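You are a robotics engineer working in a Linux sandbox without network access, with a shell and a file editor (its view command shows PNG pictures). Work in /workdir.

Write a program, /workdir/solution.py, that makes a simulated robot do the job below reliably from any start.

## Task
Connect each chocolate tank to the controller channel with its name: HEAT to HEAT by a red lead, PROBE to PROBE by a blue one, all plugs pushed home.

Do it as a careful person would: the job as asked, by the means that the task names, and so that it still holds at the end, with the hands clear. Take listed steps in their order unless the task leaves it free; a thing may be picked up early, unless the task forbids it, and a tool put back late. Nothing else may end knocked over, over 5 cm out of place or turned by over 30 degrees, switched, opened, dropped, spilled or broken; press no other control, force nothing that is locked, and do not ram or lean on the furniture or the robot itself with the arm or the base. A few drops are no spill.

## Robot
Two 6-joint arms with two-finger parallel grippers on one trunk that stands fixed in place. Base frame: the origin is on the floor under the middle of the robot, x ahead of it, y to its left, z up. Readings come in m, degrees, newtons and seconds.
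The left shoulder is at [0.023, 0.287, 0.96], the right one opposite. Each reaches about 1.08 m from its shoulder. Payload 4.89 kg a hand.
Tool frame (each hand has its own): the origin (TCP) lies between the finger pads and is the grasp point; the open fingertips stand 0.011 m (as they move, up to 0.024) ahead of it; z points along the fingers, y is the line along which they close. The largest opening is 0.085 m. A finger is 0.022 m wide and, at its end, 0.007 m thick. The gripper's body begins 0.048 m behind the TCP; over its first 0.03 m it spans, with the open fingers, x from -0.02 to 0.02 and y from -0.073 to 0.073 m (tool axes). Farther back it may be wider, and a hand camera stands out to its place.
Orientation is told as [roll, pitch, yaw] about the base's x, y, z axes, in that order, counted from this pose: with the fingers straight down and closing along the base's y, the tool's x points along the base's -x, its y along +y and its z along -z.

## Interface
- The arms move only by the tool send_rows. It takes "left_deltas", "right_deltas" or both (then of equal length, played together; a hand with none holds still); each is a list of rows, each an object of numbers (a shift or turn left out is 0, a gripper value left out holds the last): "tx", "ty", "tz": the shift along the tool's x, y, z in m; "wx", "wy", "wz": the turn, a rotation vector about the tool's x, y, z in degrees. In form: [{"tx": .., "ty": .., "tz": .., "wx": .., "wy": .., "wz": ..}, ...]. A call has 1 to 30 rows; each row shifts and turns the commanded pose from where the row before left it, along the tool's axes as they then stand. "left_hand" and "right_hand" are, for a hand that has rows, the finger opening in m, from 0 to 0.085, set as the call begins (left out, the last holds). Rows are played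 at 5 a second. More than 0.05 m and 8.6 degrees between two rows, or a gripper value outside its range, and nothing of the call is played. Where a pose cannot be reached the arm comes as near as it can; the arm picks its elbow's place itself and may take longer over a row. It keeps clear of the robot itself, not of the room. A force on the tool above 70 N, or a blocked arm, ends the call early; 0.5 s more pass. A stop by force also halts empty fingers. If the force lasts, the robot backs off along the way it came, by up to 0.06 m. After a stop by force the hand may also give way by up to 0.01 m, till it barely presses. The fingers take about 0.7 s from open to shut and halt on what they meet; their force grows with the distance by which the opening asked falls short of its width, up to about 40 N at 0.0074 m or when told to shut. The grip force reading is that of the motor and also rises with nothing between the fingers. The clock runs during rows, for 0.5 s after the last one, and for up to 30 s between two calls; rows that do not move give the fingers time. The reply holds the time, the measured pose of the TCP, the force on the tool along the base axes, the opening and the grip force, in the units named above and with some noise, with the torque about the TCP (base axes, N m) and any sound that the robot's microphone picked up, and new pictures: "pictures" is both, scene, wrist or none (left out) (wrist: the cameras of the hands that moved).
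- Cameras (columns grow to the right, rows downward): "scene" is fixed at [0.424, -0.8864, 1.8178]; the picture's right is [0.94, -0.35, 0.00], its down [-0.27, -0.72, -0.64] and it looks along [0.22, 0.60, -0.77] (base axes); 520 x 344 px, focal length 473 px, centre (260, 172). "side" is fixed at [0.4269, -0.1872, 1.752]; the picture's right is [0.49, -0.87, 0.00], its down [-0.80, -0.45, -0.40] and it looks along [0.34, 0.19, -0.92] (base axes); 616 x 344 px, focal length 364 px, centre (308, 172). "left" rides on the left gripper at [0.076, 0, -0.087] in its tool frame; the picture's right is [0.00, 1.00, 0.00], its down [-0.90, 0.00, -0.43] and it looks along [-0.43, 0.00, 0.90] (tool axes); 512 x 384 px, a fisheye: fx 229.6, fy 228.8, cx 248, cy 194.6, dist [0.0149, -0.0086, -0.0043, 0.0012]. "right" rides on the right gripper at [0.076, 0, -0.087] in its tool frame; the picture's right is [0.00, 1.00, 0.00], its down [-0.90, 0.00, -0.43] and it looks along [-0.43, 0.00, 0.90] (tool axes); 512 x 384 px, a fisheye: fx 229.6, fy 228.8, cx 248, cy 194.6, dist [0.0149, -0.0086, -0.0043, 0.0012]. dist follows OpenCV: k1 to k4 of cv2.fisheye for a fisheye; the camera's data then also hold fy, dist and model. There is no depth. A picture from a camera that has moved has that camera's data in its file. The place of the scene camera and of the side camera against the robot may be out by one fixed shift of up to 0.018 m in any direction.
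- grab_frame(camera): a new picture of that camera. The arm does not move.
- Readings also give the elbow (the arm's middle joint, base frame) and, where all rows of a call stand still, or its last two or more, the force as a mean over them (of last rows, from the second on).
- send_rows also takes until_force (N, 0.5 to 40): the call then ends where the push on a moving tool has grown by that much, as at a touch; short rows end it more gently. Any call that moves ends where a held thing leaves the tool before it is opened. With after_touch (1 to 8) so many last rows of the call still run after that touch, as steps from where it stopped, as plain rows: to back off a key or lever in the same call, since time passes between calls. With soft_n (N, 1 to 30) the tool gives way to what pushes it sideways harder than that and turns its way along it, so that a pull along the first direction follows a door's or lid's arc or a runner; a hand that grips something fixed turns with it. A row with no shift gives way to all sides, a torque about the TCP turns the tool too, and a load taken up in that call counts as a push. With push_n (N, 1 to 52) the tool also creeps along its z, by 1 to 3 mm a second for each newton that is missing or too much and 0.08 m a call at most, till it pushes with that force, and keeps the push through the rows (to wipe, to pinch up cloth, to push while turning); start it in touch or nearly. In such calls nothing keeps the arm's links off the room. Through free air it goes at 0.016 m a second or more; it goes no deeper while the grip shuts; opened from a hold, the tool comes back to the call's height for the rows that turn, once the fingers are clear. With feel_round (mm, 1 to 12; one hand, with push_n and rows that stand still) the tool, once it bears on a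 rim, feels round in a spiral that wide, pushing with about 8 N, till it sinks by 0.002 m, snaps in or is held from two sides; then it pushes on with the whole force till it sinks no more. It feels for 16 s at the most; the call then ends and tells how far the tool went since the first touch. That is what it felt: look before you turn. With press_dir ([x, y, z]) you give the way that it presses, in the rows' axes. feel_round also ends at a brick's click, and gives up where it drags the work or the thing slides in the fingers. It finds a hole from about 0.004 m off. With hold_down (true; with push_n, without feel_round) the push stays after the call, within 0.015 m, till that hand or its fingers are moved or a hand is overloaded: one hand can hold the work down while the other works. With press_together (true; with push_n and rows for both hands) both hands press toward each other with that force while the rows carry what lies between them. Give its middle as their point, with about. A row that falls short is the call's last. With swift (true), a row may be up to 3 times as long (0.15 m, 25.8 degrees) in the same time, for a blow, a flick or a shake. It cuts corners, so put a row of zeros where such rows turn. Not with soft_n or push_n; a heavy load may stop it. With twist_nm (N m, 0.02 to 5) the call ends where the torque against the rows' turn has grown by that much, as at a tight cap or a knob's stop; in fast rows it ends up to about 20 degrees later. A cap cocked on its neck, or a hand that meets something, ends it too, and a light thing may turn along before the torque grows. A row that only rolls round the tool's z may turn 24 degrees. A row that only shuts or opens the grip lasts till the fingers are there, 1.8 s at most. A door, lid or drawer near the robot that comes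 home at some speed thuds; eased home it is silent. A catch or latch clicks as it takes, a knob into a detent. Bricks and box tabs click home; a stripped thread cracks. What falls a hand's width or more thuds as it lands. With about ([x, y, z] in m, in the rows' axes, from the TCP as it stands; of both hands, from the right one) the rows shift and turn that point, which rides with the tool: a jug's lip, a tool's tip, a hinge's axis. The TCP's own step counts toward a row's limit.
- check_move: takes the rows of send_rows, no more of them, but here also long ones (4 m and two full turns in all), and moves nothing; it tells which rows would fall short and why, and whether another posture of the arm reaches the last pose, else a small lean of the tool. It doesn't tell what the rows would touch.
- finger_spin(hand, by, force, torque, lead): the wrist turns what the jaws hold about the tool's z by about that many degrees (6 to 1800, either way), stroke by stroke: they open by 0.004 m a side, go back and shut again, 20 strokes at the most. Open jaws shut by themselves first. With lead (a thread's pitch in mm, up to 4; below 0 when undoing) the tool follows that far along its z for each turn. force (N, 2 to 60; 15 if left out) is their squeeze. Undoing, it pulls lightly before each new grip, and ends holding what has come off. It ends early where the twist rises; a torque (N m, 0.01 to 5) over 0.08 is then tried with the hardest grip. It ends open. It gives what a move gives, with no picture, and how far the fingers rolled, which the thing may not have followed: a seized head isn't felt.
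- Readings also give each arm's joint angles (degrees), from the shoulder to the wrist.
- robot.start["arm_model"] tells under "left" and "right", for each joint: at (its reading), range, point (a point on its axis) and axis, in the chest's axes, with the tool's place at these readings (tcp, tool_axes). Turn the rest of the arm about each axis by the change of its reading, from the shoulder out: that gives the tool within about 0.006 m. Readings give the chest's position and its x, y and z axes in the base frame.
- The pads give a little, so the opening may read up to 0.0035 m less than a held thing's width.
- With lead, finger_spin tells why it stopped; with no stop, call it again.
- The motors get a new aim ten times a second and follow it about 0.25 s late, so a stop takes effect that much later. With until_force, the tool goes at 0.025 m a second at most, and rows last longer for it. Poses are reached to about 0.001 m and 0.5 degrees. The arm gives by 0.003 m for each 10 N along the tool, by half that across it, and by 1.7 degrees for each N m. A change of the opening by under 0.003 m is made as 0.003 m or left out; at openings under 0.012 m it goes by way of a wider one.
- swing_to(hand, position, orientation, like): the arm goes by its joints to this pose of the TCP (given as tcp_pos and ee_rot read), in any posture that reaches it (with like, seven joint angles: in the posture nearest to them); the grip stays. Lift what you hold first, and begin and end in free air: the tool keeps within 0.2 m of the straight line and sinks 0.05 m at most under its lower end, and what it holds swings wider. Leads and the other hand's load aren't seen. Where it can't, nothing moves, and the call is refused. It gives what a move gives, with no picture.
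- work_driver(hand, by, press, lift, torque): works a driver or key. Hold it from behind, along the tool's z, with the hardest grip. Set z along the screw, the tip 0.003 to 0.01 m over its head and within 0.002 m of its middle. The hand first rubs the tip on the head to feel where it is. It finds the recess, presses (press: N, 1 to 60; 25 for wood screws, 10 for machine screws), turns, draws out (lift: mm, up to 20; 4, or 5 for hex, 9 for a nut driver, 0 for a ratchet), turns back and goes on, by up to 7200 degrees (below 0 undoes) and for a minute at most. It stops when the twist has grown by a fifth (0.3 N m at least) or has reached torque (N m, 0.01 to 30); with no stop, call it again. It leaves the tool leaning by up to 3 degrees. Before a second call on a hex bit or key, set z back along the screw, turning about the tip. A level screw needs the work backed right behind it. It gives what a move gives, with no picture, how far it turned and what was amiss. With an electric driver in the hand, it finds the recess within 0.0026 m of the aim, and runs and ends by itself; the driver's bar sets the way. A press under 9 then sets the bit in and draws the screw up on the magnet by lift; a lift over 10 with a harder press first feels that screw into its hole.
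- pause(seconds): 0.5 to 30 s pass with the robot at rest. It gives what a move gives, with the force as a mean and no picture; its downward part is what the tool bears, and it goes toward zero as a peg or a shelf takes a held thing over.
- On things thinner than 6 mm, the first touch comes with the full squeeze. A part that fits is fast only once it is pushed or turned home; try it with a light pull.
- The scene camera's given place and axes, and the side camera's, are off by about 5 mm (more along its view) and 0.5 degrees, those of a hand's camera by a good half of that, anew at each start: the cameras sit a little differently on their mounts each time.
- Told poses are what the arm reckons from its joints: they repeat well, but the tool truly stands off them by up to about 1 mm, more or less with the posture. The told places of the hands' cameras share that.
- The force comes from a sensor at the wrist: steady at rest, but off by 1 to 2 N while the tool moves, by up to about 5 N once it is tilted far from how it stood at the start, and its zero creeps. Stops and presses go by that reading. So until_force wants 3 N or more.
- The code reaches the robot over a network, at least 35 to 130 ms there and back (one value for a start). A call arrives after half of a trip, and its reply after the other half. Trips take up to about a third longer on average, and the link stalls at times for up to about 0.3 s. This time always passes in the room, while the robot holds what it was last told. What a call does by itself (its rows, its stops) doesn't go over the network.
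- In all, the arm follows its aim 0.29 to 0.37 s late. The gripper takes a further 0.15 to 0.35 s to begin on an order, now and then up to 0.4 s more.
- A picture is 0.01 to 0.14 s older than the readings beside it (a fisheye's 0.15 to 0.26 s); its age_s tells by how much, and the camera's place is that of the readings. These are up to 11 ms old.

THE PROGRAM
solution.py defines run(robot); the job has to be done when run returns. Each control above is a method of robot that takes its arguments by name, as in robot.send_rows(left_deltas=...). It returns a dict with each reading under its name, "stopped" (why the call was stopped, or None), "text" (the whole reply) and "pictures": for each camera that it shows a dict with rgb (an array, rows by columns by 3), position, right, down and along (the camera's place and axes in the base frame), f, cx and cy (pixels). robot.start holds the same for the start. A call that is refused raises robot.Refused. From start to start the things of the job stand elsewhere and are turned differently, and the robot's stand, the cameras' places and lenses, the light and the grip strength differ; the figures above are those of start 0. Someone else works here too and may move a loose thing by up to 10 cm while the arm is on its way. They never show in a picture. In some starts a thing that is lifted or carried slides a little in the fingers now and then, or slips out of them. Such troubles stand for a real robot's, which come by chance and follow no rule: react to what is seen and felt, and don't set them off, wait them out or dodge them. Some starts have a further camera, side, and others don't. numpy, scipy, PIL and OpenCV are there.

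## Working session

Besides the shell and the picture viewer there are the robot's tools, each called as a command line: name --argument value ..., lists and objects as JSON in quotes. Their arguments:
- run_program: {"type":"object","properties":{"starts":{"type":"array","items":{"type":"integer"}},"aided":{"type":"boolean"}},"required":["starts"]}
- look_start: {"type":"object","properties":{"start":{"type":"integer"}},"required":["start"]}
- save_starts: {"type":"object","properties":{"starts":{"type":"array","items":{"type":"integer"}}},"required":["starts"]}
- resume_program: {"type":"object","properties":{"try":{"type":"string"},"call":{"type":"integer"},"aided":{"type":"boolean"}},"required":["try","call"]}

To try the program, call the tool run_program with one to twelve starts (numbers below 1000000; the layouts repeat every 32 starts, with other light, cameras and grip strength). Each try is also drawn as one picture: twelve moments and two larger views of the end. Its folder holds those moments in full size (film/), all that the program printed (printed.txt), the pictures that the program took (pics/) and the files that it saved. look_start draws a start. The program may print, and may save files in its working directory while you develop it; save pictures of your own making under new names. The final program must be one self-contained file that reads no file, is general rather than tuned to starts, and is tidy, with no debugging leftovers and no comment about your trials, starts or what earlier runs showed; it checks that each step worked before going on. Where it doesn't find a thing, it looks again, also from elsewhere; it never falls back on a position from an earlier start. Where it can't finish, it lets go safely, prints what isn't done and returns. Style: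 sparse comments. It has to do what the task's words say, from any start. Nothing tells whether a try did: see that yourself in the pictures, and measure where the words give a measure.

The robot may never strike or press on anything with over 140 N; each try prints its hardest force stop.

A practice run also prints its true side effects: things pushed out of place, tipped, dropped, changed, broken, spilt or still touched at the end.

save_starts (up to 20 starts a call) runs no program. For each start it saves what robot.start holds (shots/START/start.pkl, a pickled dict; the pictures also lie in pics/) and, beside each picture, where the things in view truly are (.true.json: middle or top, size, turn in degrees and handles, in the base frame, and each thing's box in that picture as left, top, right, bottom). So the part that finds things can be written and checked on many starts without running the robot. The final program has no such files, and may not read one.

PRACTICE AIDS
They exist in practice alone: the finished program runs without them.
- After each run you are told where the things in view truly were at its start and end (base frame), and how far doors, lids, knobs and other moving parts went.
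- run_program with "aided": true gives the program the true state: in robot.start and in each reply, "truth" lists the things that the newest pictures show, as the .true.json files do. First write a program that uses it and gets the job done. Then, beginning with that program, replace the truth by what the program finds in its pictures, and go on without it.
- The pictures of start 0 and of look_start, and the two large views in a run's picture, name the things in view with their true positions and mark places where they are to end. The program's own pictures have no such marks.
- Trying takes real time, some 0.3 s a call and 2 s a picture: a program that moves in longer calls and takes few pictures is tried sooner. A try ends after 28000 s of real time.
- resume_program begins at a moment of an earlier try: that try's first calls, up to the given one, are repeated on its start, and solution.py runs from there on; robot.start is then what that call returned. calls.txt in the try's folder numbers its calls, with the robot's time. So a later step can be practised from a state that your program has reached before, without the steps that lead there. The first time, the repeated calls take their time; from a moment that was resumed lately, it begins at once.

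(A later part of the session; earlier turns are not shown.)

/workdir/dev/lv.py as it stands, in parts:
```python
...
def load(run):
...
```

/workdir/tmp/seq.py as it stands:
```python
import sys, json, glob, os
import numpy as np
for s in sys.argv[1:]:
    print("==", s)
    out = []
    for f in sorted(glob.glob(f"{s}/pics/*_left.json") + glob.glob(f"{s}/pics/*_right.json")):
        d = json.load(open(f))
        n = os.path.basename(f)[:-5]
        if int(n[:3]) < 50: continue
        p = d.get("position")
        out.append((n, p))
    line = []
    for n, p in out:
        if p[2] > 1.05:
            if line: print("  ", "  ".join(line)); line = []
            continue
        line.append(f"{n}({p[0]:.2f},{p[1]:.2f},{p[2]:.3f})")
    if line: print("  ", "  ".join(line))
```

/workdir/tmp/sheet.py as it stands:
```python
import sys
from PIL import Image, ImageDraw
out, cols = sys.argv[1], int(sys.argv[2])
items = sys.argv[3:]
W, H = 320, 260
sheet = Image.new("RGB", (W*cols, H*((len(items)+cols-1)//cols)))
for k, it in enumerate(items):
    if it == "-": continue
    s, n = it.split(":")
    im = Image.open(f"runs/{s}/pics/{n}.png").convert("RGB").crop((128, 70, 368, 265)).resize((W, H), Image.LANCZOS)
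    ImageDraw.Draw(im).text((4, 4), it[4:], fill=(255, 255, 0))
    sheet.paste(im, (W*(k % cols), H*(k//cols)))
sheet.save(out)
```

run_program --starts '[7035,7036,7037,7038,7039,7040,7041,7042,7043,7044]'

```text
start 7035: the program ran to its end; ended at 524 s after 254 calls; force stops 0; side effects: none; picture: runs/033_start7035/film.png
truly, at the start (base frame, m): red lead middle [0.656, 0.254, 0.743]; red plug middle [0.781, 0.259, 0.747], turned -119.0 degrees; red plug middle [0.718, 0.145, 0.747], turned -119.0 degrees; blue lead middle [0.66, -0.05, 0.744]; blue plug middle [0.766, 0.021, 0.746], turned -87.0 degrees; blue plug middle [0.772, -0.109, 0.746], turned -86.0 degrees; red lead middle [0.686, -0.135, 0.743]; red plug middle [0.782, -0.055, 0.747], turned -81.0 degrees; red plug middle [0.802, -0.183, 0.747], turned -81.0 degrees; blue lead middle [0.634, -0.281, 0.743]; blue plug middle [0.697, -0.17, 0.746], turned -60.0 degrees; blue plug middle [0.762, -0.283, 0.746], turned -60.0 degrees
truly, at the end (base frame, m): red lead middle [0.755, 0.141, 0.757]; red plug middle [0.846, 0.248, 0.776], turned -94.0 degrees; red plug middle [0.854, 0.03, 0.776], turned -92.0 degrees; blue lead middle [0.749, 0.077, 0.757]; blue plug middle [0.843, 0.178, 0.776], turned -94.0 degrees; blue plug middle [0.855, -0.026, 0.776], turned -92.0 degrees; red lead middle [0.748, -0.173, 0.757]; red plug middle [0.851, -0.09, 0.776], turned -91.0 degrees; red plug middle [0.848, -0.266, 0.776], turned -94.0 degrees; blue lead middle [0.746, -0.237, 0.759]; blue plug middle [0.852, -0.146, 0.776], turned -91.0 degrees; blue plug middle [0.846, -0.336, 0.776], turned -94.0 degrees

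start 7036: the program ran to its end; ended at 500 s after 249 calls; force stops 0; side effects: none; picture: runs/033_start7036/film.png
truly, at the start (base frame, m): red lead middle [0.67, -0.002, 0.744]; red plug middle [0.753, 0.091, 0.747], turned -74.0 degrees; red plug middle [0.792, -0.034, 0.747], turned -74.0 degrees; blue lead middle [0.702, -0.036, 0.743]; blue plug middle [0.802, 0.041, 0.746], turned -84.0 degrees; blue plug middle [0.819, -0.088, 0.746], turned -83.0 degrees; red lead middle [0.687, -0.273, 0.743]; red plug middle [0.799, -0.215, 0.747], turned -94.0 degrees; red plug middle [0.79, -0.344, 0.747], turned -94.0 degrees; blue lead middle [0.693, -0.462, 0.743]; blue plug middle [0.813, -0.419, 0.746], turned -101.0 degrees; blue plug middle [0.789, -0.546, 0.746], turned -101.0 degrees
truly, at the end (base frame, m): red lead middle [0.752, 0.035, 0.76]; red plug middle [0.837, 0.144, 0.776], turned -90.0 degrees; red plug middle [0.86, -0.07, 0.776], turned -93.0 degrees; blue lead middle [0.749, -0.029, 0.757]; blue plug middle [0.839, 0.074, 0.776], turned -90.0 degrees; blue plug middle [0.86, -0.126, 0.776], turned -93.0 degrees; red lead middle [0.757, -0.287, 0.757]; red plug middle [0.855, -0.19, 0.776], turned -92.0 degrees; red plug middle [0.855, -0.39, 0.776], turned -92.0 degrees; blue lead middle [0.756, -0.35, 0.759]; blue plug middle [0.855, -0.247, 0.776], turned -92.0 degrees; blue plug middle [0.855, -0.46, 0.776], turned -92.0 degrees

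start 7037: the program ran to its end; ended at 515 s after 250 calls; force stops 0; side effects: none; picture: runs/033_start7037/film.png
truly, at the start (base frame, m): red lead middle [0.593, 0.16, 0.742]; red plug middle [0.71, 0.205, 0.747], turned -100.0 degrees; red plug middle [0.687, 0.077, 0.748], turned -100.0 degrees; blue lead middle [0.675, 0.104, 0.743]; blue plug middle [0.788, 0.165, 0.746], turned -92.0 degrees; blue plug middle [0.782, 0.035, 0.746], turned -92.0 degrees; red lead middle [0.658, -0.159, 0.743]; red plug middle [0.774, -0.11, 0.747], turned -98.0 degrees; red plug middle [0.755, -0.238, 0.747], turned -98.0 degrees; blue lead middle [0.725, -0.442, 0.743]; blue plug middle [0.812, -0.348, 0.746], turned -73.0 degrees; blue plug middle [0.849, -0.473, 0.746], turned -73.0 degrees
truly, at the end (base frame, m): red lead middle [0.755, 0.127, 0.759]; red plug middle [0.845, 0.231, 0.776], turned -87.0 degrees; red plug middle [0.864, 0.033, 0.776], turned -90.0 degrees; blue lead middle [0.756, 0.066, 0.758]; blue plug middle [0.851, 0.161, 0.776], turned -87.0 degrees; blue plug middle [0.866, -0.023, 0.776], turned -90.0 degrees; red lead middle [0.759, -0.172, 0.757]; red plug middle [0.864, -0.087, 0.776], turned -90.0 degrees; red plug middle [0.856, -0.261, 0.776], turned -91.0 degrees; blue lead middle [0.759, -0.235, 0.76]; blue plug middle [0.866, -0.143, 0.776], turned -90.0 degrees; blue plug middle [0.858, -0.331, 0.776], turned -90.0 degrees

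start 7038: the program ran to its end; ended at 506 s after 250 calls; force stops 0; side effects: none; picture: runs/033_start7038/film.png
truly, at the start (base frame, m): red lead middle [0.68, 0.347, 0.743]; red plug middle [0.802, 0.376, 0.747], turned -108.0 degrees; red plug middle [0.763, 0.252, 0.747], turned -108.0 degrees; blue lead middle [0.659, 0.115, 0.743]; blue plug middle [0.757, 0.196, 0.746], turned -81.0 degrees; blue plug middle [0.777, 0.067, 0.746], turned -81.0 degrees; red lead middle [0.688, -0.058, 0.743]; red plug middle [0.797, 0.004, 0.747], turned -92.0 degrees; red plug middle [0.793, -0.126, 0.747], turned -92.0 degrees; blue lead middle [0.677, -0.244, 0.743]; blue plug middle [0.804, -0.237, 0.746], turned -118.0 degrees; blue plug middle [0.744, -0.353, 0.746], turned -118.0 degrees
truly, at the end (base frame, m): red lead middle [0.742, 0.174, 0.759]; red plug middle [0.846, 0.265, 0.776], turned -87.0 degrees; red plug middle [0.843, 0.084, 0.776], turned -93.0 degrees; blue lead middle [0.742, 0.113, 0.758]; blue plug middle [0.852, 0.195, 0.776], turned -87.0 degrees; blue plug middle [0.843, 0.027, 0.776], turned -92.0 degrees; red lead middle [0.739, -0.133, 0.757]; red plug middle [0.838, -0.036, 0.776], turned -92.0 degrees; red plug middle [0.836, -0.233, 0.776], turned -88.0 degrees; blue lead middle [0.74, -0.199, 0.759]; blue plug middle [0.838, -0.093, 0.776], turned -92.0 degrees; blue plug middle [0.841, -0.303, 0.776], turned -89.0 degrees

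start 7039: the program ran to its end; ended at 530 s after 254 calls; force stops 0; side effects: none; picture: runs/033_start7039/film.png
truly, at the start (base frame, m): red lead middle [0.594, 0.176, 0.742]; red plug middle [0.68, 0.266, 0.747], turned -75.0 degrees; red plug middle [0.714, 0.141, 0.747], turned -75.0 degrees; blue lead middle [0.705, -0.079, 0.743]; blue plug middle [0.811, -0.009, 0.746], turned -87.0 degrees; blue plug middle [0.818, -0.139, 0.746], turned -87.0 degrees; red lead middle [0.669, -0.178, 0.744]; red plug middle [0.75, -0.082, 0.747], turned -72.0 degrees; red plug middle [0.792, -0.205, 0.747], turned -71.0 degrees; blue lead middle [0.69, -0.431, 0.743]; blue plug middle [0.779, -0.34, 0.746], turned -75.0 degrees; blue plug middle [0.813, -0.465, 0.746], turned -75.0 degrees
truly, at the end (base frame, m): red lead middle [0.757, 0.12, 0.757]; red plug middle [0.851, 0.221, 0.776], turned -83.0 degrees; red plug middle [0.864, 0.03, 0.776], turned -91.0 degrees; blue lead middle [0.759, 0.056, 0.758]; blue plug middle [0.862, 0.152, 0.776], turned -83.0 degrees; blue plug middle [0.865, -0.027, 0.776], turned -91.0 degrees; red lead middle [0.757, -0.187, 0.757]; red plug middle [0.861, -0.09, 0.777], turned -91.0 degrees; red plug middle [0.849, -0.286, 0.776], turned -88.0 degrees; blue lead middle [0.759, -0.25, 0.76]; blue plug middle [0.862, -0.147, 0.776], turned -91.0 degrees; blue plug middle [0.854, -0.356, 0.776], turned -88.0 degrees

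start 7040: the program ran to its end; ended at 494 s after 249 calls; force stops 0; side effects: none; picture: runs/033_start7040/film.png
truly, at the start (base frame, m): red lead middle [0.714, 0.225, 0.743]; red plug middle [0.831, 0.272, 0.747], turned -100.0 degrees; red plug middle [0.809, 0.144, 0.747], turned -99.0 degrees; blue lead middle [0.669, 0.003, 0.743]; blue plug middle [0.758, 0.094, 0.746], turned -75.0 degrees; blue plug middle [0.791, -0.031, 0.746], turned -75.0 degrees; red lead middle [0.672, -0.208, 0.743]; red plug middle [0.781, -0.147, 0.747], turned -92.0 degrees; red plug middle [0.777, -0.277, 0.747], turned -92.0 degrees; blue lead middle [0.637, -0.346, 0.743]; blue plug middle [0.764, -0.331, 0.746], turned -114.0 degrees; blue plug middle [0.711, -0.45, 0.746], turned -114.0 degrees
truly, at the end (base frame, m): red lead middle [0.759, 0.084, 0.76]; red plug middle [0.852, 0.183, 0.776], turned -90.0 degrees; red plug middle [0.864, -0.012, 0.776], turned -90.0 degrees; blue lead middle [0.757, 0.019, 0.758]; blue plug middle [0.853, 0.113, 0.776], turned -90.0 degrees; blue plug middle [0.866, -0.068, 0.776], turned -90.0 degrees; red lead middle [0.759, -0.227, 0.757]; red plug middle [0.864, -0.132, 0.776], turned -90.0 degrees; red plug middle [0.85, -0.327, 0.776], turned -87.0 degrees; blue lead middle [0.762, -0.292, 0.76]; blue plug middle [0.867, -0.188, 0.776], turned -90.0 degrees; blue plug middle [0.856, -0.396, 0.776], turned -87.0 degrees

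start 7041: the program ran to its end; ended at 505 s after 251 calls; force stops 0; side effects: none; picture: runs/033_start7041/film.png
truly, at the start (base frame, m): red lead middle [0.641, 0.257, 0.743]; red plug middle [0.766, 0.26, 0.747], turned -120.0 degrees; red plug middle [0.701, 0.147, 0.747], turned -120.0 degrees; blue lead middle [0.686, 0.064, 0.743]; blue plug middle [0.786, 0.142, 0.746], turned -83.0 degrees; blue plug middle [0.802, 0.013, 0.746], turned -83.0 degrees; red lead middle [0.679, -0.066, 0.743]; red plug middle [0.804, -0.056, 0.747], turned -117.0 degrees; red plug middle [0.745, -0.172, 0.747], turned -117.0 degrees; blue lead middle [0.67, -0.289, 0.743]; blue plug middle [0.796, -0.276, 0.746], turned -115.0 degrees; blue plug middle [0.741, -0.394, 0.746], turned -115.0 degrees
truly, at the end (base frame, m): red lead middle [0.744, 0.139, 0.758]; red plug middle [0.847, 0.24, 0.776], turned -85.0 degrees; red plug middle [0.839, 0.042, 0.776], turned -90.0 degrees; blue lead middle [0.745, 0.078, 0.757]; blue plug middle [0.856, 0.171, 0.776], turned -85.0 degrees; blue plug middle [0.841, -0.014, 0.776], turned -90.0 degrees; red lead middle [0.742, -0.18, 0.757]; red plug middle [0.839, -0.078, 0.776], turned -90.0 degrees; red plug middle [0.84, -0.285, 0.776], turned -90.0 degrees; blue lead middle [0.744, -0.245, 0.759]; blue plug middle [0.841, -0.135, 0.776], turned -89.0 degrees; blue plug middle [0.841, -0.355, 0.776], turned -91.0 degrees

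start 7042: the program ran to its end; ended at 518 s after 254 calls; force stops 0; side effects: none; picture: runs/033_start7042/film.png
truly, at the start (base frame, m): red lead middle [0.638, 0.199, 0.743]; red plug middle [0.733, 0.281, 0.747], turned -80.0 degrees; red plug middle [0.754, 0.153, 0.747], turned -80.0 degrees; blue lead middle [0.676, 0.019, 0.743]; blue plug middle [0.79, 0.075, 0.746], turned -95.0 degrees; blue plug middle [0.78, -0.055, 0.746], turned -95.0 degrees; red lead middle [0.68, -0.178, 0.743]; red plug middle [0.783, -0.106, 0.747], turned -86.0 degrees; red plug middle [0.791, -0.236, 0.747], turned -86.0 degrees; blue lead middle [0.587, -0.234, 0.74]; blue plug middle [0.693, -0.165, 0.747], turned -87.0 degrees; blue plug middle [0.699, -0.295, 0.746], turned -87.0 degrees
truly, at the end (base frame, m): red lead middle [0.755, 0.142, 0.758]; red plug middle [0.859, 0.246, 0.776], turned -87.0 degrees; red plug middle [0.843, 0.036, 0.776], turned -87.0 degrees; blue lead middle [0.756, 0.076, 0.757]; blue plug middle [0.865, 0.177, 0.776], turned -87.0 degrees; blue plug middle [0.848, -0.02, 0.776], turned -86.0 degrees; red lead middle [0.75, -0.19, 0.757]; red plug middle [0.85, -0.084, 0.776], turned -86.0 degrees; red plug middle [0.842, -0.292, 0.776], turned -84.0 degrees; blue lead middle [0.757, -0.256, 0.76]; blue plug middle [0.856, -0.14, 0.776], turned -86.0 degrees; blue plug middle [0.852, -0.362, 0.776], turned -84.0 degrees

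start 7043: the program ran to its end; ended at 521 s after 259 calls; force stops 0; side effects: none; picture: runs/033_start7043/film.png
truly, at the start (base frame, m): red lead middle [0.68, 0.294, 0.743]; red plug middle [0.8, 0.329, 0.747], turned -105.0 degrees; red plug middle [0.766, 0.204, 0.747], turned -105.0 degrees; blue lead middle [0.706, 0.003, 0.743]; blue plug middle [0.788, 0.1, 0.746], turned -74.0 degrees; blue plug middle [0.833, -0.036, 0.746], turned -75.0 degrees; red lead middle [0.66, 0.032, 0.745]; red plug middle [0.788, 0.033, 0.747], turned -116.0 degrees; red plug middle [0.722, -0.072, 0.748], turned -118.0 degrees; blue lead middle [0.694, -0.203, 0.743]; blue plug middle [0.816, -0.169, 0.746], turned -105.0 degrees; blue plug middle [0.783, -0.294, 0.746], turned -105.0 degrees
truly, at the end (base frame, m): red lead middle [0.756, 0.12, 0.762]; red plug middle [0.852, 0.214, 0.776], turned -84.0 degrees; red plug middle [0.864, 0.038, 0.776], turned -90.0 degrees; blue lead middle [0.759, 0.058, 0.758]; blue plug middle [0.862, 0.144, 0.776], turned -84.0 degrees; blue plug middle [0.866, -0.018, 0.776], turned -90.0 degrees; red lead middle [0.755, -0.159, 0.761]; red plug middle [0.864, -0.082, 0.776], turned -90.0 degrees; red plug middle [0.853, -0.244, 0.776], turned -93.0 degrees; blue lead middle [0.755, -0.222, 0.758]; blue plug middle [0.866, -0.138, 0.776], turned -90.0 degrees; blue plug middle [0.852, -0.314, 0.776], turned -93.0 degrees

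start 7044: the program ran to its end; ended at 512 s after 250 calls; force stops 0; side effects: none; picture: runs/033_start7044/film.png
truly, at the start (base frame, m): red lead middle [0.639, 0.209, 0.744]; red plug middle [0.703, 0.32, 0.747], turned -61.0 degrees; red plug middle [0.758, 0.206, 0.748], turned -57.0 degrees; blue lead middle [0.684, 0.085, 0.745]; blue plug middle [0.786, 0.153, 0.746], turned -89.0 degrees; blue plug middle [0.799, 0.027, 0.746], turned -86.0 degrees; red lead middle [0.673, -0.071, 0.743]; red plug middle [0.781, -0.007, 0.747], turned -91.0 degrees; red plug middle [0.779, -0.137, 0.747], turned -91.0 degrees; blue lead middle [0.637, -0.303, 0.743]; blue plug middle [0.75, -0.245, 0.746], turned -93.0 degrees; blue plug middle [0.742, -0.374, 0.746], turned -93.0 degrees
truly, at the end (base frame, m): red lead middle [0.755, 0.196, 0.757]; red plug middle [0.862, 0.301, 0.776], turned -93.0 degrees; red plug middle [0.835, 0.082, 0.776], turned -90.0 degrees; blue lead middle [0.75, 0.134, 0.759]; blue plug middle [0.861, 0.231, 0.776], turned -93.0 degrees; blue plug middle [0.838, 0.026, 0.776], turned -90.0 degrees; red lead middle [0.748, -0.141, 0.757]; red plug middle [0.836, -0.038, 0.776], turned -89.0 degrees; red plug middle [0.855, -0.237, 0.776], turned -85.0 degrees; blue lead middle [0.753, -0.209, 0.758]; blue plug middle [0.839, -0.094, 0.776], turned -89.0 degrees; blue plug middle [0.863, -0.306, 0.776], turned -86.0 degrees
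```

```bash
cd /workdir && for d in runs/032_start* runs/033_start*; do echo $d $(wc -c < $d/printed.txt) $(md5sum < $d/solution.py); done; ls runs/033_start7035/film; python3 tmp/seq.py runs/032_start7026 runs/032_start7028 runs/033_start7043
cat > tmp/ends.py <<'EOF'
import sys, glob
from PIL import Image, ImageDraw
out = sys.argv[1]
dirs = sys.argv[2:]
W, H = 640, 400
sheet = Image.new("RGB", (W*2, H*((len(dirs)+1)//2)))
for k, d in enumerate(dirs):
    f = sorted(glob.glob(d + "/film/*.png"))
    f = [x for x in f if "end" not in x and "large" not in x]
    im = Image.open(f[-1]).convert("RGB")
    print(f[-1], im.size)
    im = im.resize((W, H), Image.LANCZOS)
    ImageDraw.Draw(im).text((4, 4), d[-4:], fill=(255, 255, 0))
    sheet.paste(im, (W*(k % 2), H*(k//2)))
sheet.save(out)
EOF
python3 tmp/ends.py tmp/ends_a.png runs/033_start703[5-9] runs/033_start7040; python3 tmp/ends.py tmp/ends_b.png runs/033_start704[1-4] runs/032_start7026 runs/032_start7028
```

```text
runs/032_start7025 0 964a1e371c7cd6df6787659765186c90 -
runs/032_start7026 0 964a1e371c7cd6df6787659765186c90 -
runs/032_start7027 0 964a1e371c7cd6df6787659765186c90 -
runs/032_start7028 0 964a1e371c7cd6df6787659765186c90 -
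runs/032_start7029 0 964a1e371c7cd6df6787659765186c90 -
runs/032_start7030 0 964a1e371c7cd6df6787659765186c90 -
runs/032_start7031 0 964a1e371c7cd6df6787659765186c90 -
runs/032_start7032 0 964a1e371c7cd6df6787659765186c90 -
runs/032_start7033 0 964a1e371c7cd6df6787659765186c90 -
runs/032_start7034 0 964a1e371c7cd6df6787659765186c90 -
runs/033_start7035 0 964a1e371c7cd6df6787659765186c90 -
runs/033_start7036 0 964a1e371c7cd6df6787659765186c90 -
runs/033_start7037 0 964a1e371c7cd6df6787659765186c90 -
runs/033_start7038 0 964a1e371c7cd6df6787659765186c90 -
runs/033_start7039 0 964a1e371c7cd6df6787659765186c90 -
runs/033_start7040 0 964a1e371c7cd6df6787659765186c90 -
runs/033_start7041 0 964a1e371c7cd6df6787659765186c90 -
runs/033_start7042 0 964a1e371c7cd6df6787659765186c90 -
runs/033_start7043 0 964a1e371c7cd6df6787659765186c90 -
runs/033_start7044 0 964a1e371c7cd6df6787659765186c90 -
00_0s.png
01_25s.png
02_45s.png
03_68s.png
04_102s.png
05_139s.png
06_179s.png
07_231s.png
08_292s.png
09_367s.png
10_431s.png
11_524s.png
== runs/032_start7026
   057_left(0.65,0.19,0.890)  064_left(0.65,0.19,0.831)  067_left(0.65,0.19,0.889)  071_left(0.73,-0.02,0.890)
   089_left(0.71,0.18,0.890)  096_left(0.72,0.18,0.831)  098_left(0.71,0.18,0.889)  101_left(0.73,0.17,0.889)
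   116_right(0.69,-0.45,0.891)  123_right(0.69,-0.45,0.832)  125_right(0.69,-0.45,0.890)  129_right(0.73,-0.28,0.891)
   144_right(0.67,-0.16,0.890)  150_right(0.67,-0.16,0.832)  153_right(0.67,-0.16,0.890)  156_right(0.73,0.02,0.891)
   171_left(0.71,0.09,0.890)  178_left(0.72,0.09,0.831)  180_left(0.72,0.09,0.889)  184_left(0.72,0.19,0.890)
   199_right(0.66,-0.10,0.890)  205_right(0.66,-0.10,0.833)  207_right(0.66,-0.10,0.891)  209_right(0.73,-0.14,0.891)
   224_right(0.68,-0.21,0.891)  230_right(0.68,-0.21,0.832)  232_right(0.68,-0.21,0.890)  236_right(0.73,-0.31,0.891)
   250_right(0.75,-0.25,0.890)  258_right(0.75,-0.25,0.831)
   271_right(0.70,-0.23,0.891)
   290_right(0.74,-0.27,0.889)
   304_right(0.73,-0.38,0.890)
   318_right(0.69,-0.40,0.889)
   336_right(0.69,-0.31,0.890)  342_right(0.69,-0.31,0.832)  344_right(0.69,-0.31,0.892)  347_right(0.73,-0.10,0.892)  358_left(0.72,0.18,0.915)  375_left(0.72,0.20,0.914)  379_left(0.72,0.00,0.916)  396_left(0.72,0.02,0.913)  402_right(0.72,-0.12,0.915)  411_right(0.72,-0.10,0.915)  415_right(0.72,-0.29,0.917)  433_right(0.72,-0.28,0.915)
== runs/032_start7028
   062_right(0.70,-0.15,0.890)  069_right(0.70,-0.15,0.831)  072_right(0.70,-0.15,0.891)  076_right(0.71,0.03,0.891)
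   093_left(0.64,0.03,0.892)  100_left(0.64,0.03,0.832)  102_left(0.64,0.03,0.890)  106_left(0.74,0.23,0.891)
   122_left(0.74,0.31,0.890)  128_left(0.74,0.31,0.831)  131_left(0.74,0.31,0.890)  136_left(0.71,-0.01,0.890)
   151_left(0.74,0.19,0.892)  157_left(0.74,0.19,0.831)  160_left(0.74,0.19,0.890)  163_left(0.74,0.20,0.890)
   178_right(0.68,-0.11,0.890)  184_right(0.68,-0.11,0.831)  186_right(0.68,-0.11,0.889)  190_right(0.72,-0.28,0.888)
   204_right(0.71,-0.39,0.889)  211_right(0.71,-0.39,0.832)  213_right(0.71,-0.39,0.892)  218_right(0.71,-0.09,0.890)
   232_right(0.73,-0.29,0.889)  238_right(0.73,-0.29,0.832)  240_right(0.73,-0.29,0.891)  244_right(0.72,-0.26,0.890)
   258_right(0.73,-0.04,0.889)
   270_right(0.69,-0.10,0.890)
   288_right(0.70,-0.07,0.890)  294_right(0.69,-0.07,0.831)  296_right(0.69,-0.07,0.890)  300_right(0.71,-0.13,0.888)  310_left(0.73,0.21,0.917)  327_left(0.73,0.23,0.915)  331_left(0.70,0.01,0.915)  349_left(0.70,0.03,0.915)  356_right(0.71,-0.11,0.916)  365_right(0.71,-0.10,0.913)  369_right(0.72,-0.26,0.914)  386_right(0.72,-0.25,0.912)
== runs/033_start7043
   057_right(0.71,-0.14,0.888)  064_right(0.71,-0.14,0.830)  067_right(0.71,-0.14,0.889)  071_right(0.74,-0.09,0.889)
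   087_right(0.69,-0.25,0.888)  094_right(0.69,-0.25,0.830)  096_right(0.69,-0.25,0.889)  099_right(0.72,-0.26,0.890)
   115_left(0.70,0.36,0.893)  121_left(0.70,0.36,0.831)  124_left(0.70,0.36,0.890)  128_left(0.73,0.16,0.890)
   143_right(0.70,0.08,0.889)  149_right(0.69,0.08,0.830)  152_right(0.69,0.08,0.888)  155_right(0.73,-0.13,0.888)
   170_left(0.75,0.09,0.892)  179_left(0.74,0.09,0.832)  182_left(0.74,0.09,0.890)  185_left(0.74,-0.01,0.890)
   200_right(0.73,-0.06,0.888)  206_right(0.73,-0.06,0.830)  208_right(0.73,-0.06,0.890)  212_right(0.73,0.03,0.889)
   231_left(0.69,0.11,0.892)  238_left(0.69,0.11,0.832)  240_left(0.69,0.11,0.891)  242_left(0.73,0.18,0.891)
   256_right(0.73,-0.18,0.888)  265_right(0.73,-0.19,0.830)  267_right(0.73,-0.19,0.888)  270_right(0.72,-0.28,0.889)  281_left(0.72,0.17,0.915)  285_left(0.73,0.01,0.917)  292_right(0.73,-0.11,0.914)  296_right(0.72,-0.27,0.912)
runs/033_start7035/film/11_524s.png (640, 400)
runs/033_start7036/film/11_500s.png (640, 400)
runs/033_start7037/film/11_515s.png (640, 400)
runs/033_start7038/film/11_506s.png (640, 400)
runs/033_start7039/film/11_530s.png (640, 400)
runs/033_start7040/film/11_494s.png (640, 400)
runs/033_start7041/film/11_505s.png (640, 400)
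runs/033_start7042/film/11_518s.png (640, 400)
runs/033_start7043/film/11_521s.png (640, 400)
runs/033_start7044/film/11_512s.png (640, 400)
runs/032_start7026/film/11_790s.png (640, 400)
runs/032_start7028/film/11_708s.png (640, 400)
```

View /workdir/tmp/ends_a.png

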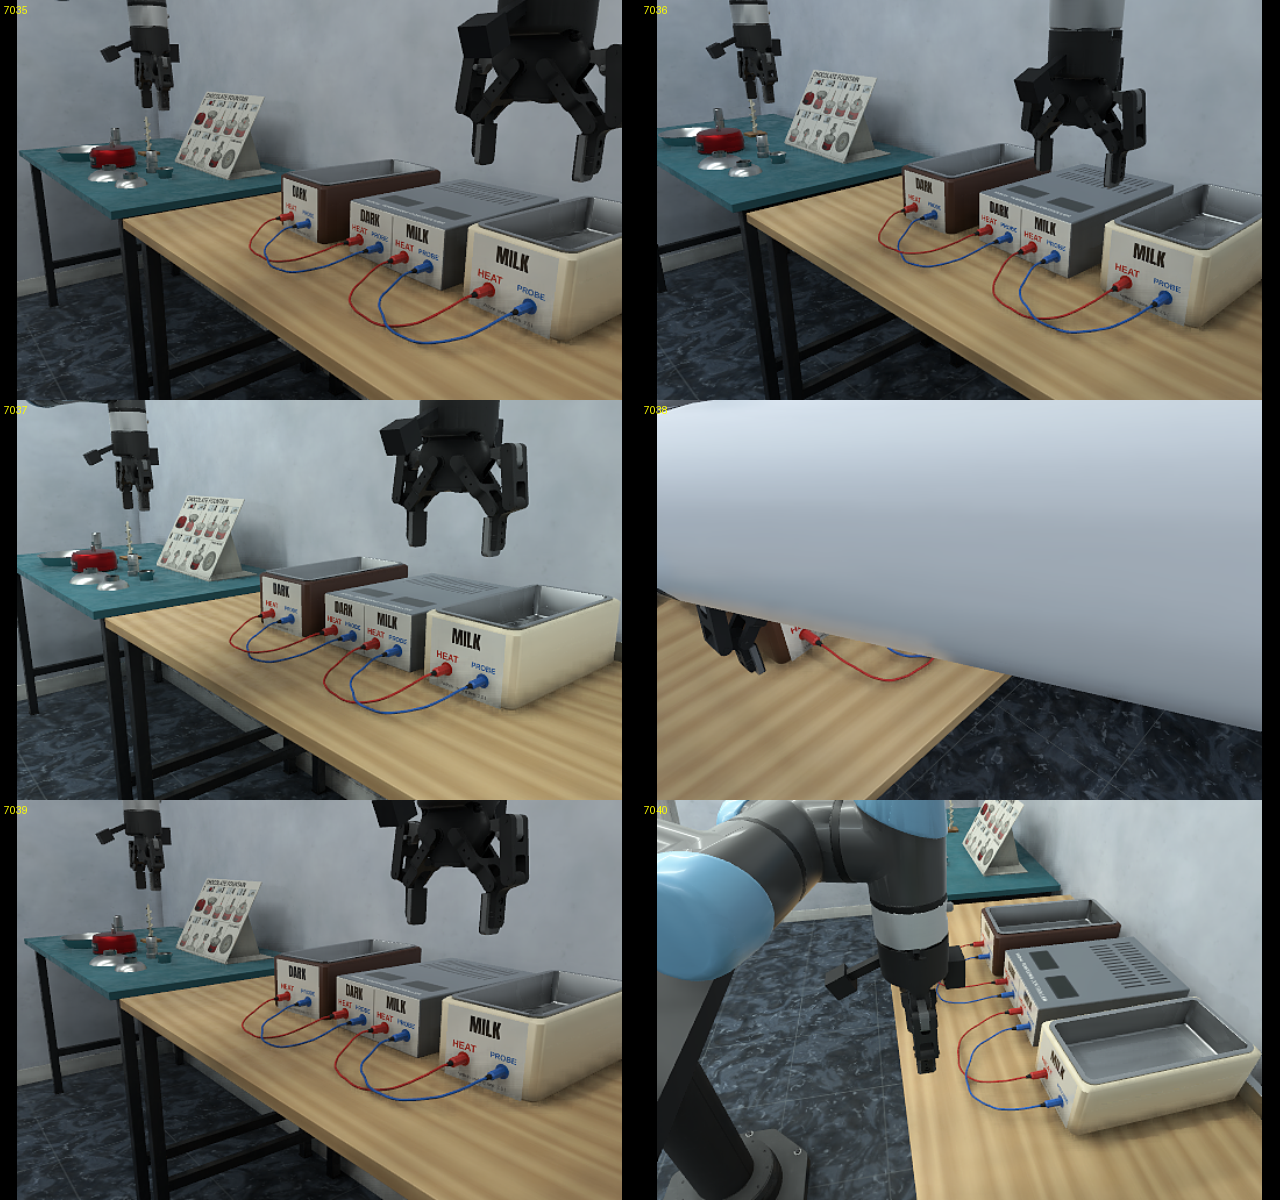

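View /workdir/tmp/ends_b.png

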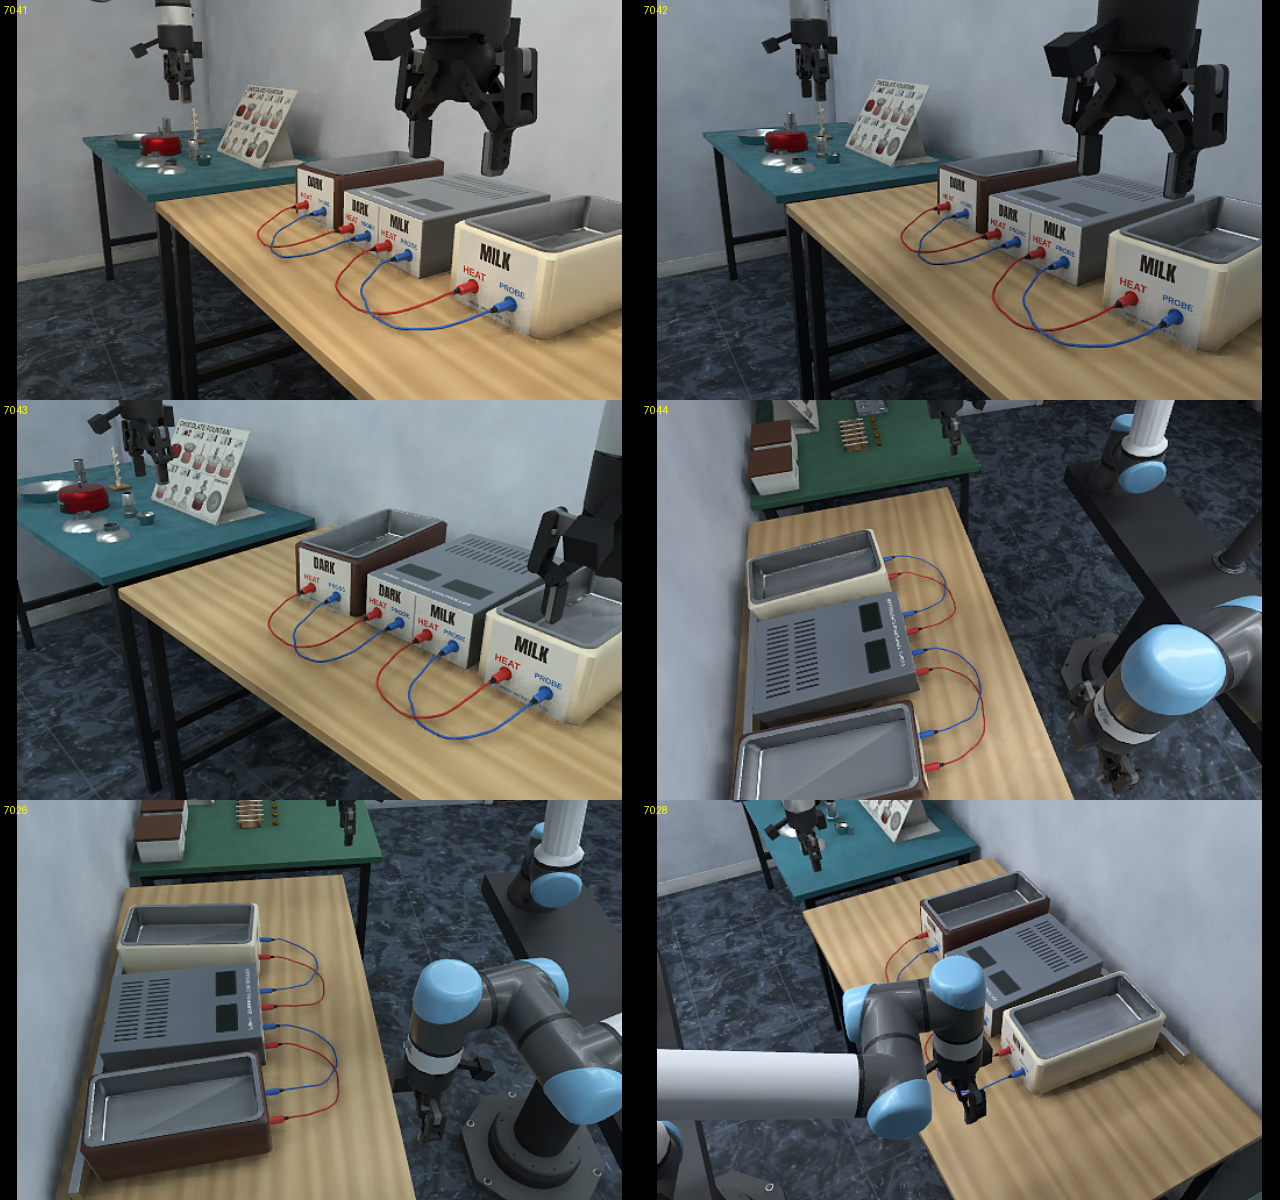

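```bash
cd /workdir && P=032_start; python3 tmp/sheet.py tmp/retry32.png 4 ${P}7026:250_right ${P}7026:258_right ${P}7026:271_right ${P}7026:290_right ${P}7026:304_right ${P}7026:318_right ${P}7026:336_right - ${P}7028:258_right ${P}7028:270_right ${P}7028:288_right - && ls runs/033_start7035/pics/*.png | tail -6 && python3 -c "
import json; d=json.load(open(sorted(__import__('glob').glob('runs/033_start7035/pics/*_left.json'))[-1])); print(d)"
```

```text
runs/033_start7035/pics/263_right.png
runs/033_start7035/pics/267_right.png
runs/033_start7035/pics/277_left.png
runs/033_start7035/pics/281_left.png
runs/033_start7035/pics/288_right.png
runs/033_start7035/pics/292_right.png
{'position': [0.7169, 0.0019, 0.9152], 'right': [0.0257, 0.9997, 0.0037], 'down': [0.7592, -0.022, 0.6505], 'along': [0.6503, -0.0139, -0.7595], 'f': 229.6, 'cx': 248.0, 'cy': 194.6, 'fy': 228.8, 'dist': [0.0149, -0.0086, -0.0043, 0.0012], 'model': 'fisheye', 'age_s': 0.204}
```

View /workdir/tmp/retry32.png

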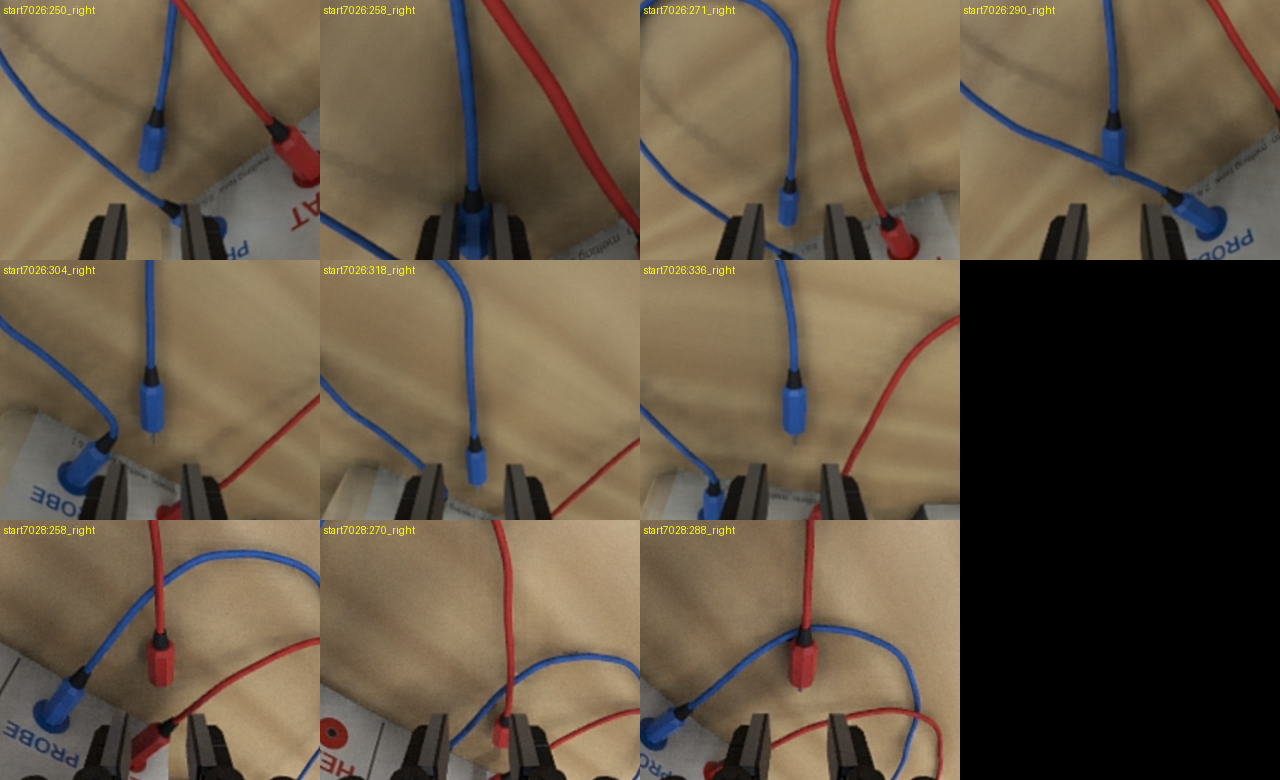

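```bash
cd /workdir && cat > tmp/panels.py <<'EOF'
import sys, glob, os
from PIL import Image, ImageDraw
out = sys.argv[1]
dirs = sys.argv[2:]
W, H = 330, 250
sheet = Image.new("RGB", (W*4, H*len(dirs)))
for r, d in enumerate(dirs):
    f = sorted(glob.glob(d + "/pics/*.png"))[-4:]
    for c, x in enumerate(f):
        im = Image.open(x).convert("RGB").crop((116, 70, 380, 270)).rotate(180).resize((W, H), Image.LANCZOS)
        ImageDraw.Draw(im).text((4, H-14), d[-4:] + " " + os.path.basename(x), fill=(255, 255, 0))
        sheet.paste(im, (W*c, H*r))
sheet.save(out)
EOF
python3 tmp/panels.py tmp/panels_a.png runs/033_start703[5-9]; python3 tmp/panels.py tmp/panels_b.png runs/033_start704[0-4]
```

```text
(no output)
```

View /workdir/tmp/panels_a.png

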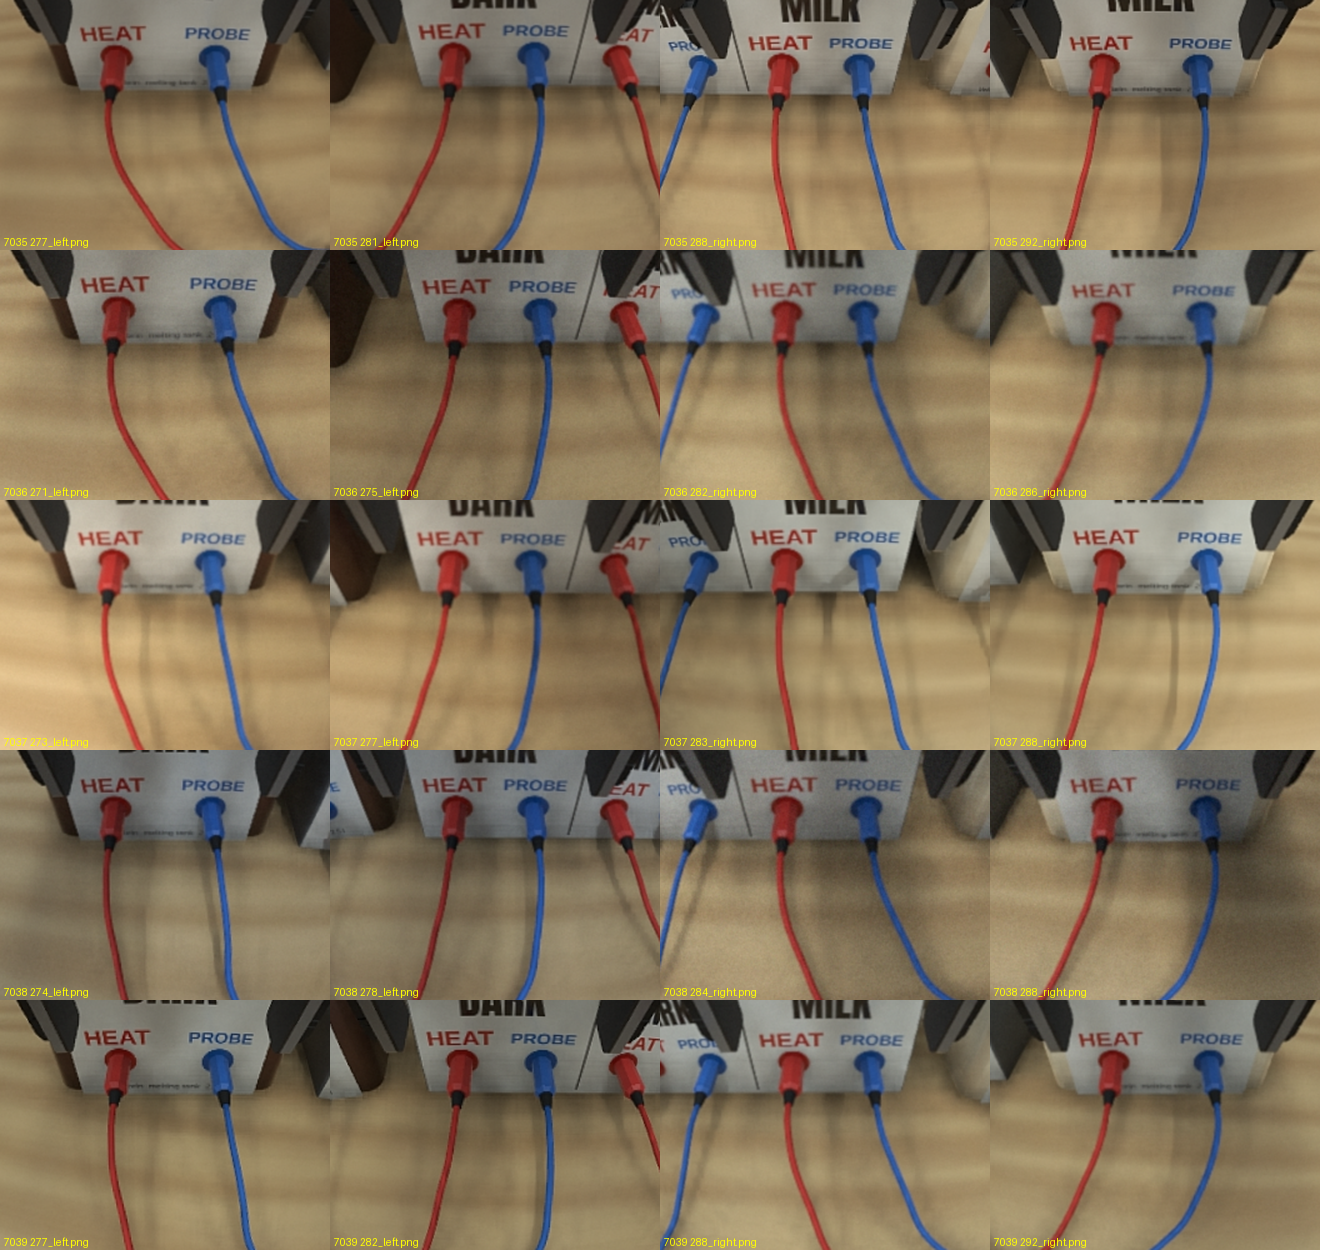

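View /workdir/tmp/panels_b.png

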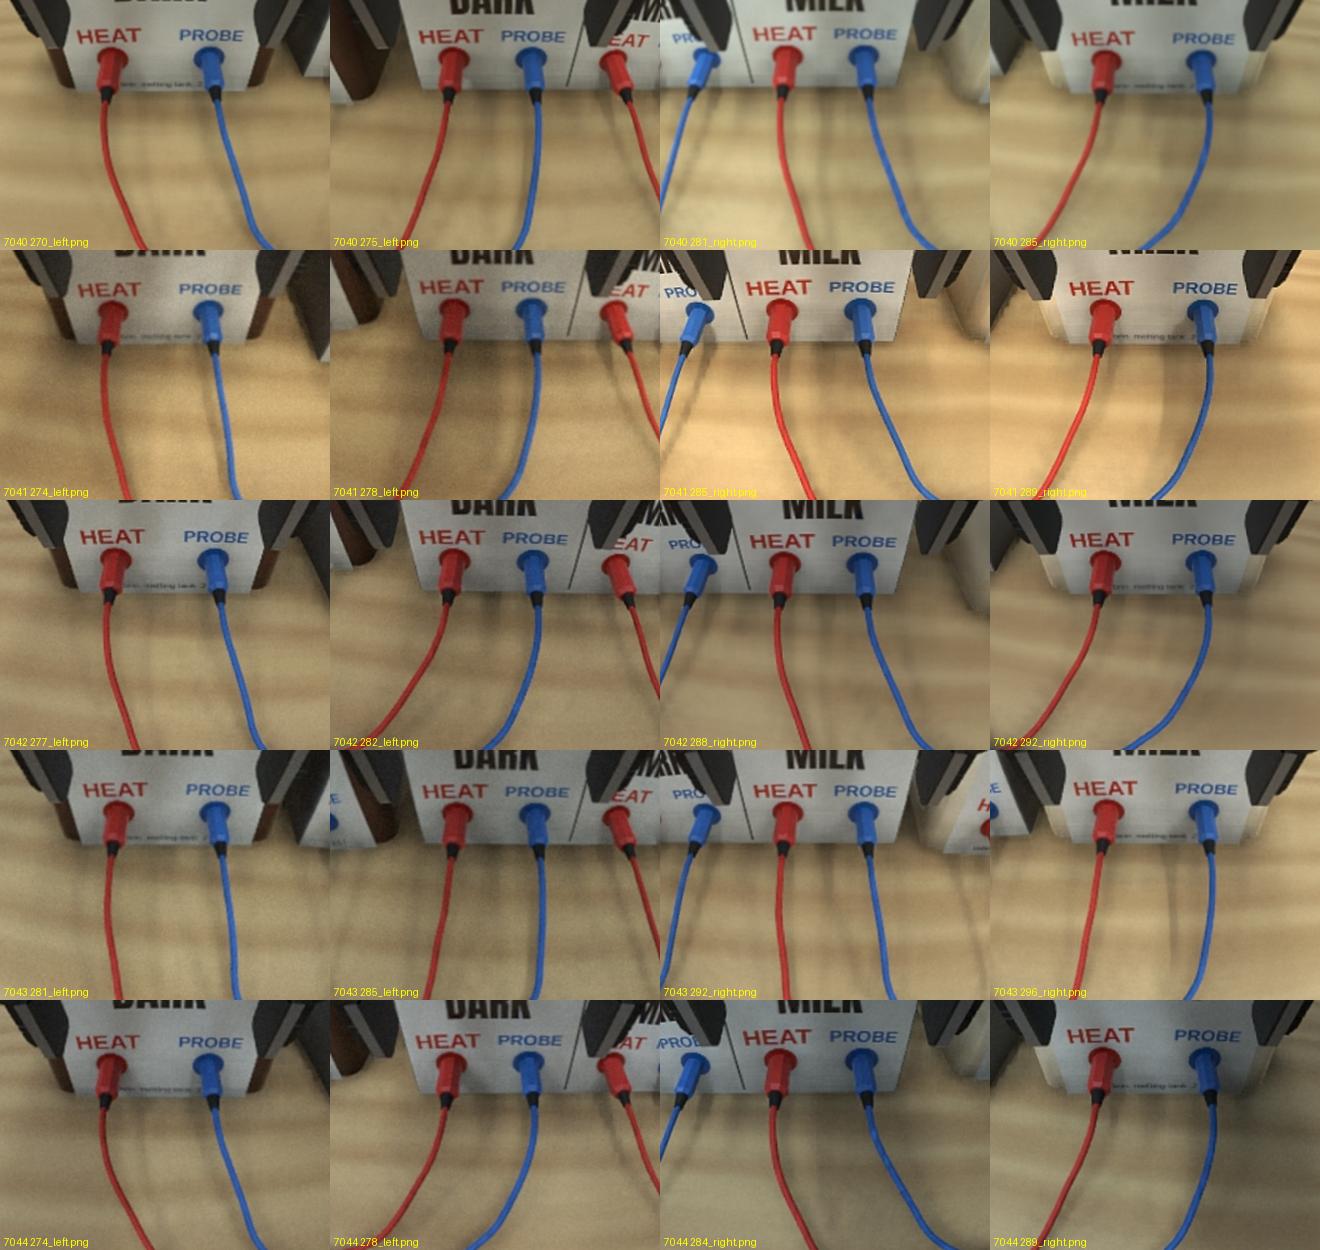

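```bash
cd /workdir && cat > tmp/panels2.py <<'EOF'
import sys, glob, os, json
from PIL import Image, ImageDraw
out = sys.argv[1]
dirs = sys.argv[2:]
W, H = 300, 150
sheet = Image.new("RGB", (W*4, H*len(dirs)))
for r, d in enumerate(dirs):
    f = [x for x in sorted(glob.glob(d + "/pics/*.png")) if int(os.path.basename(x)[:3]) > 200]
    last = []
    for x in f:
        p = json.load(open(x[:-4] + ".json"))["position"]
        if 0.905 < p[2] < 0.925:
            if last and abs(last[-1][1] - p[1]) < 0.05: last.pop()
            last.append((x, p[1]))
    for c, (x, _) in enumerate(last[-4:]):
        im = Image.open(x).convert("RGB").crop((128, 178, 368, 298)).rotate(180).resize((W, H), Image.LANCZOS)
        ImageDraw.Draw(im).text((4, H-14), d[-4:], fill=(255, 255, 0))
        sheet.paste(im, (W*c, H*r))
sheet.save(out)
EOF
python3 tmp/panels2.py tmp/panels_c.png runs/031_start701* runs/031_start7020; python3 tmp/panels2.py tmp/panels_d.png runs/031_start702[1-4] runs/032_start702[5-7]; python3 tmp/panels2.py tmp/panels_e.png runs/032_start702[89] runs/032_start703*; md5sum solution.py
```

```text
964a1e371c7cd6df6787659765186c90  solution.py
```

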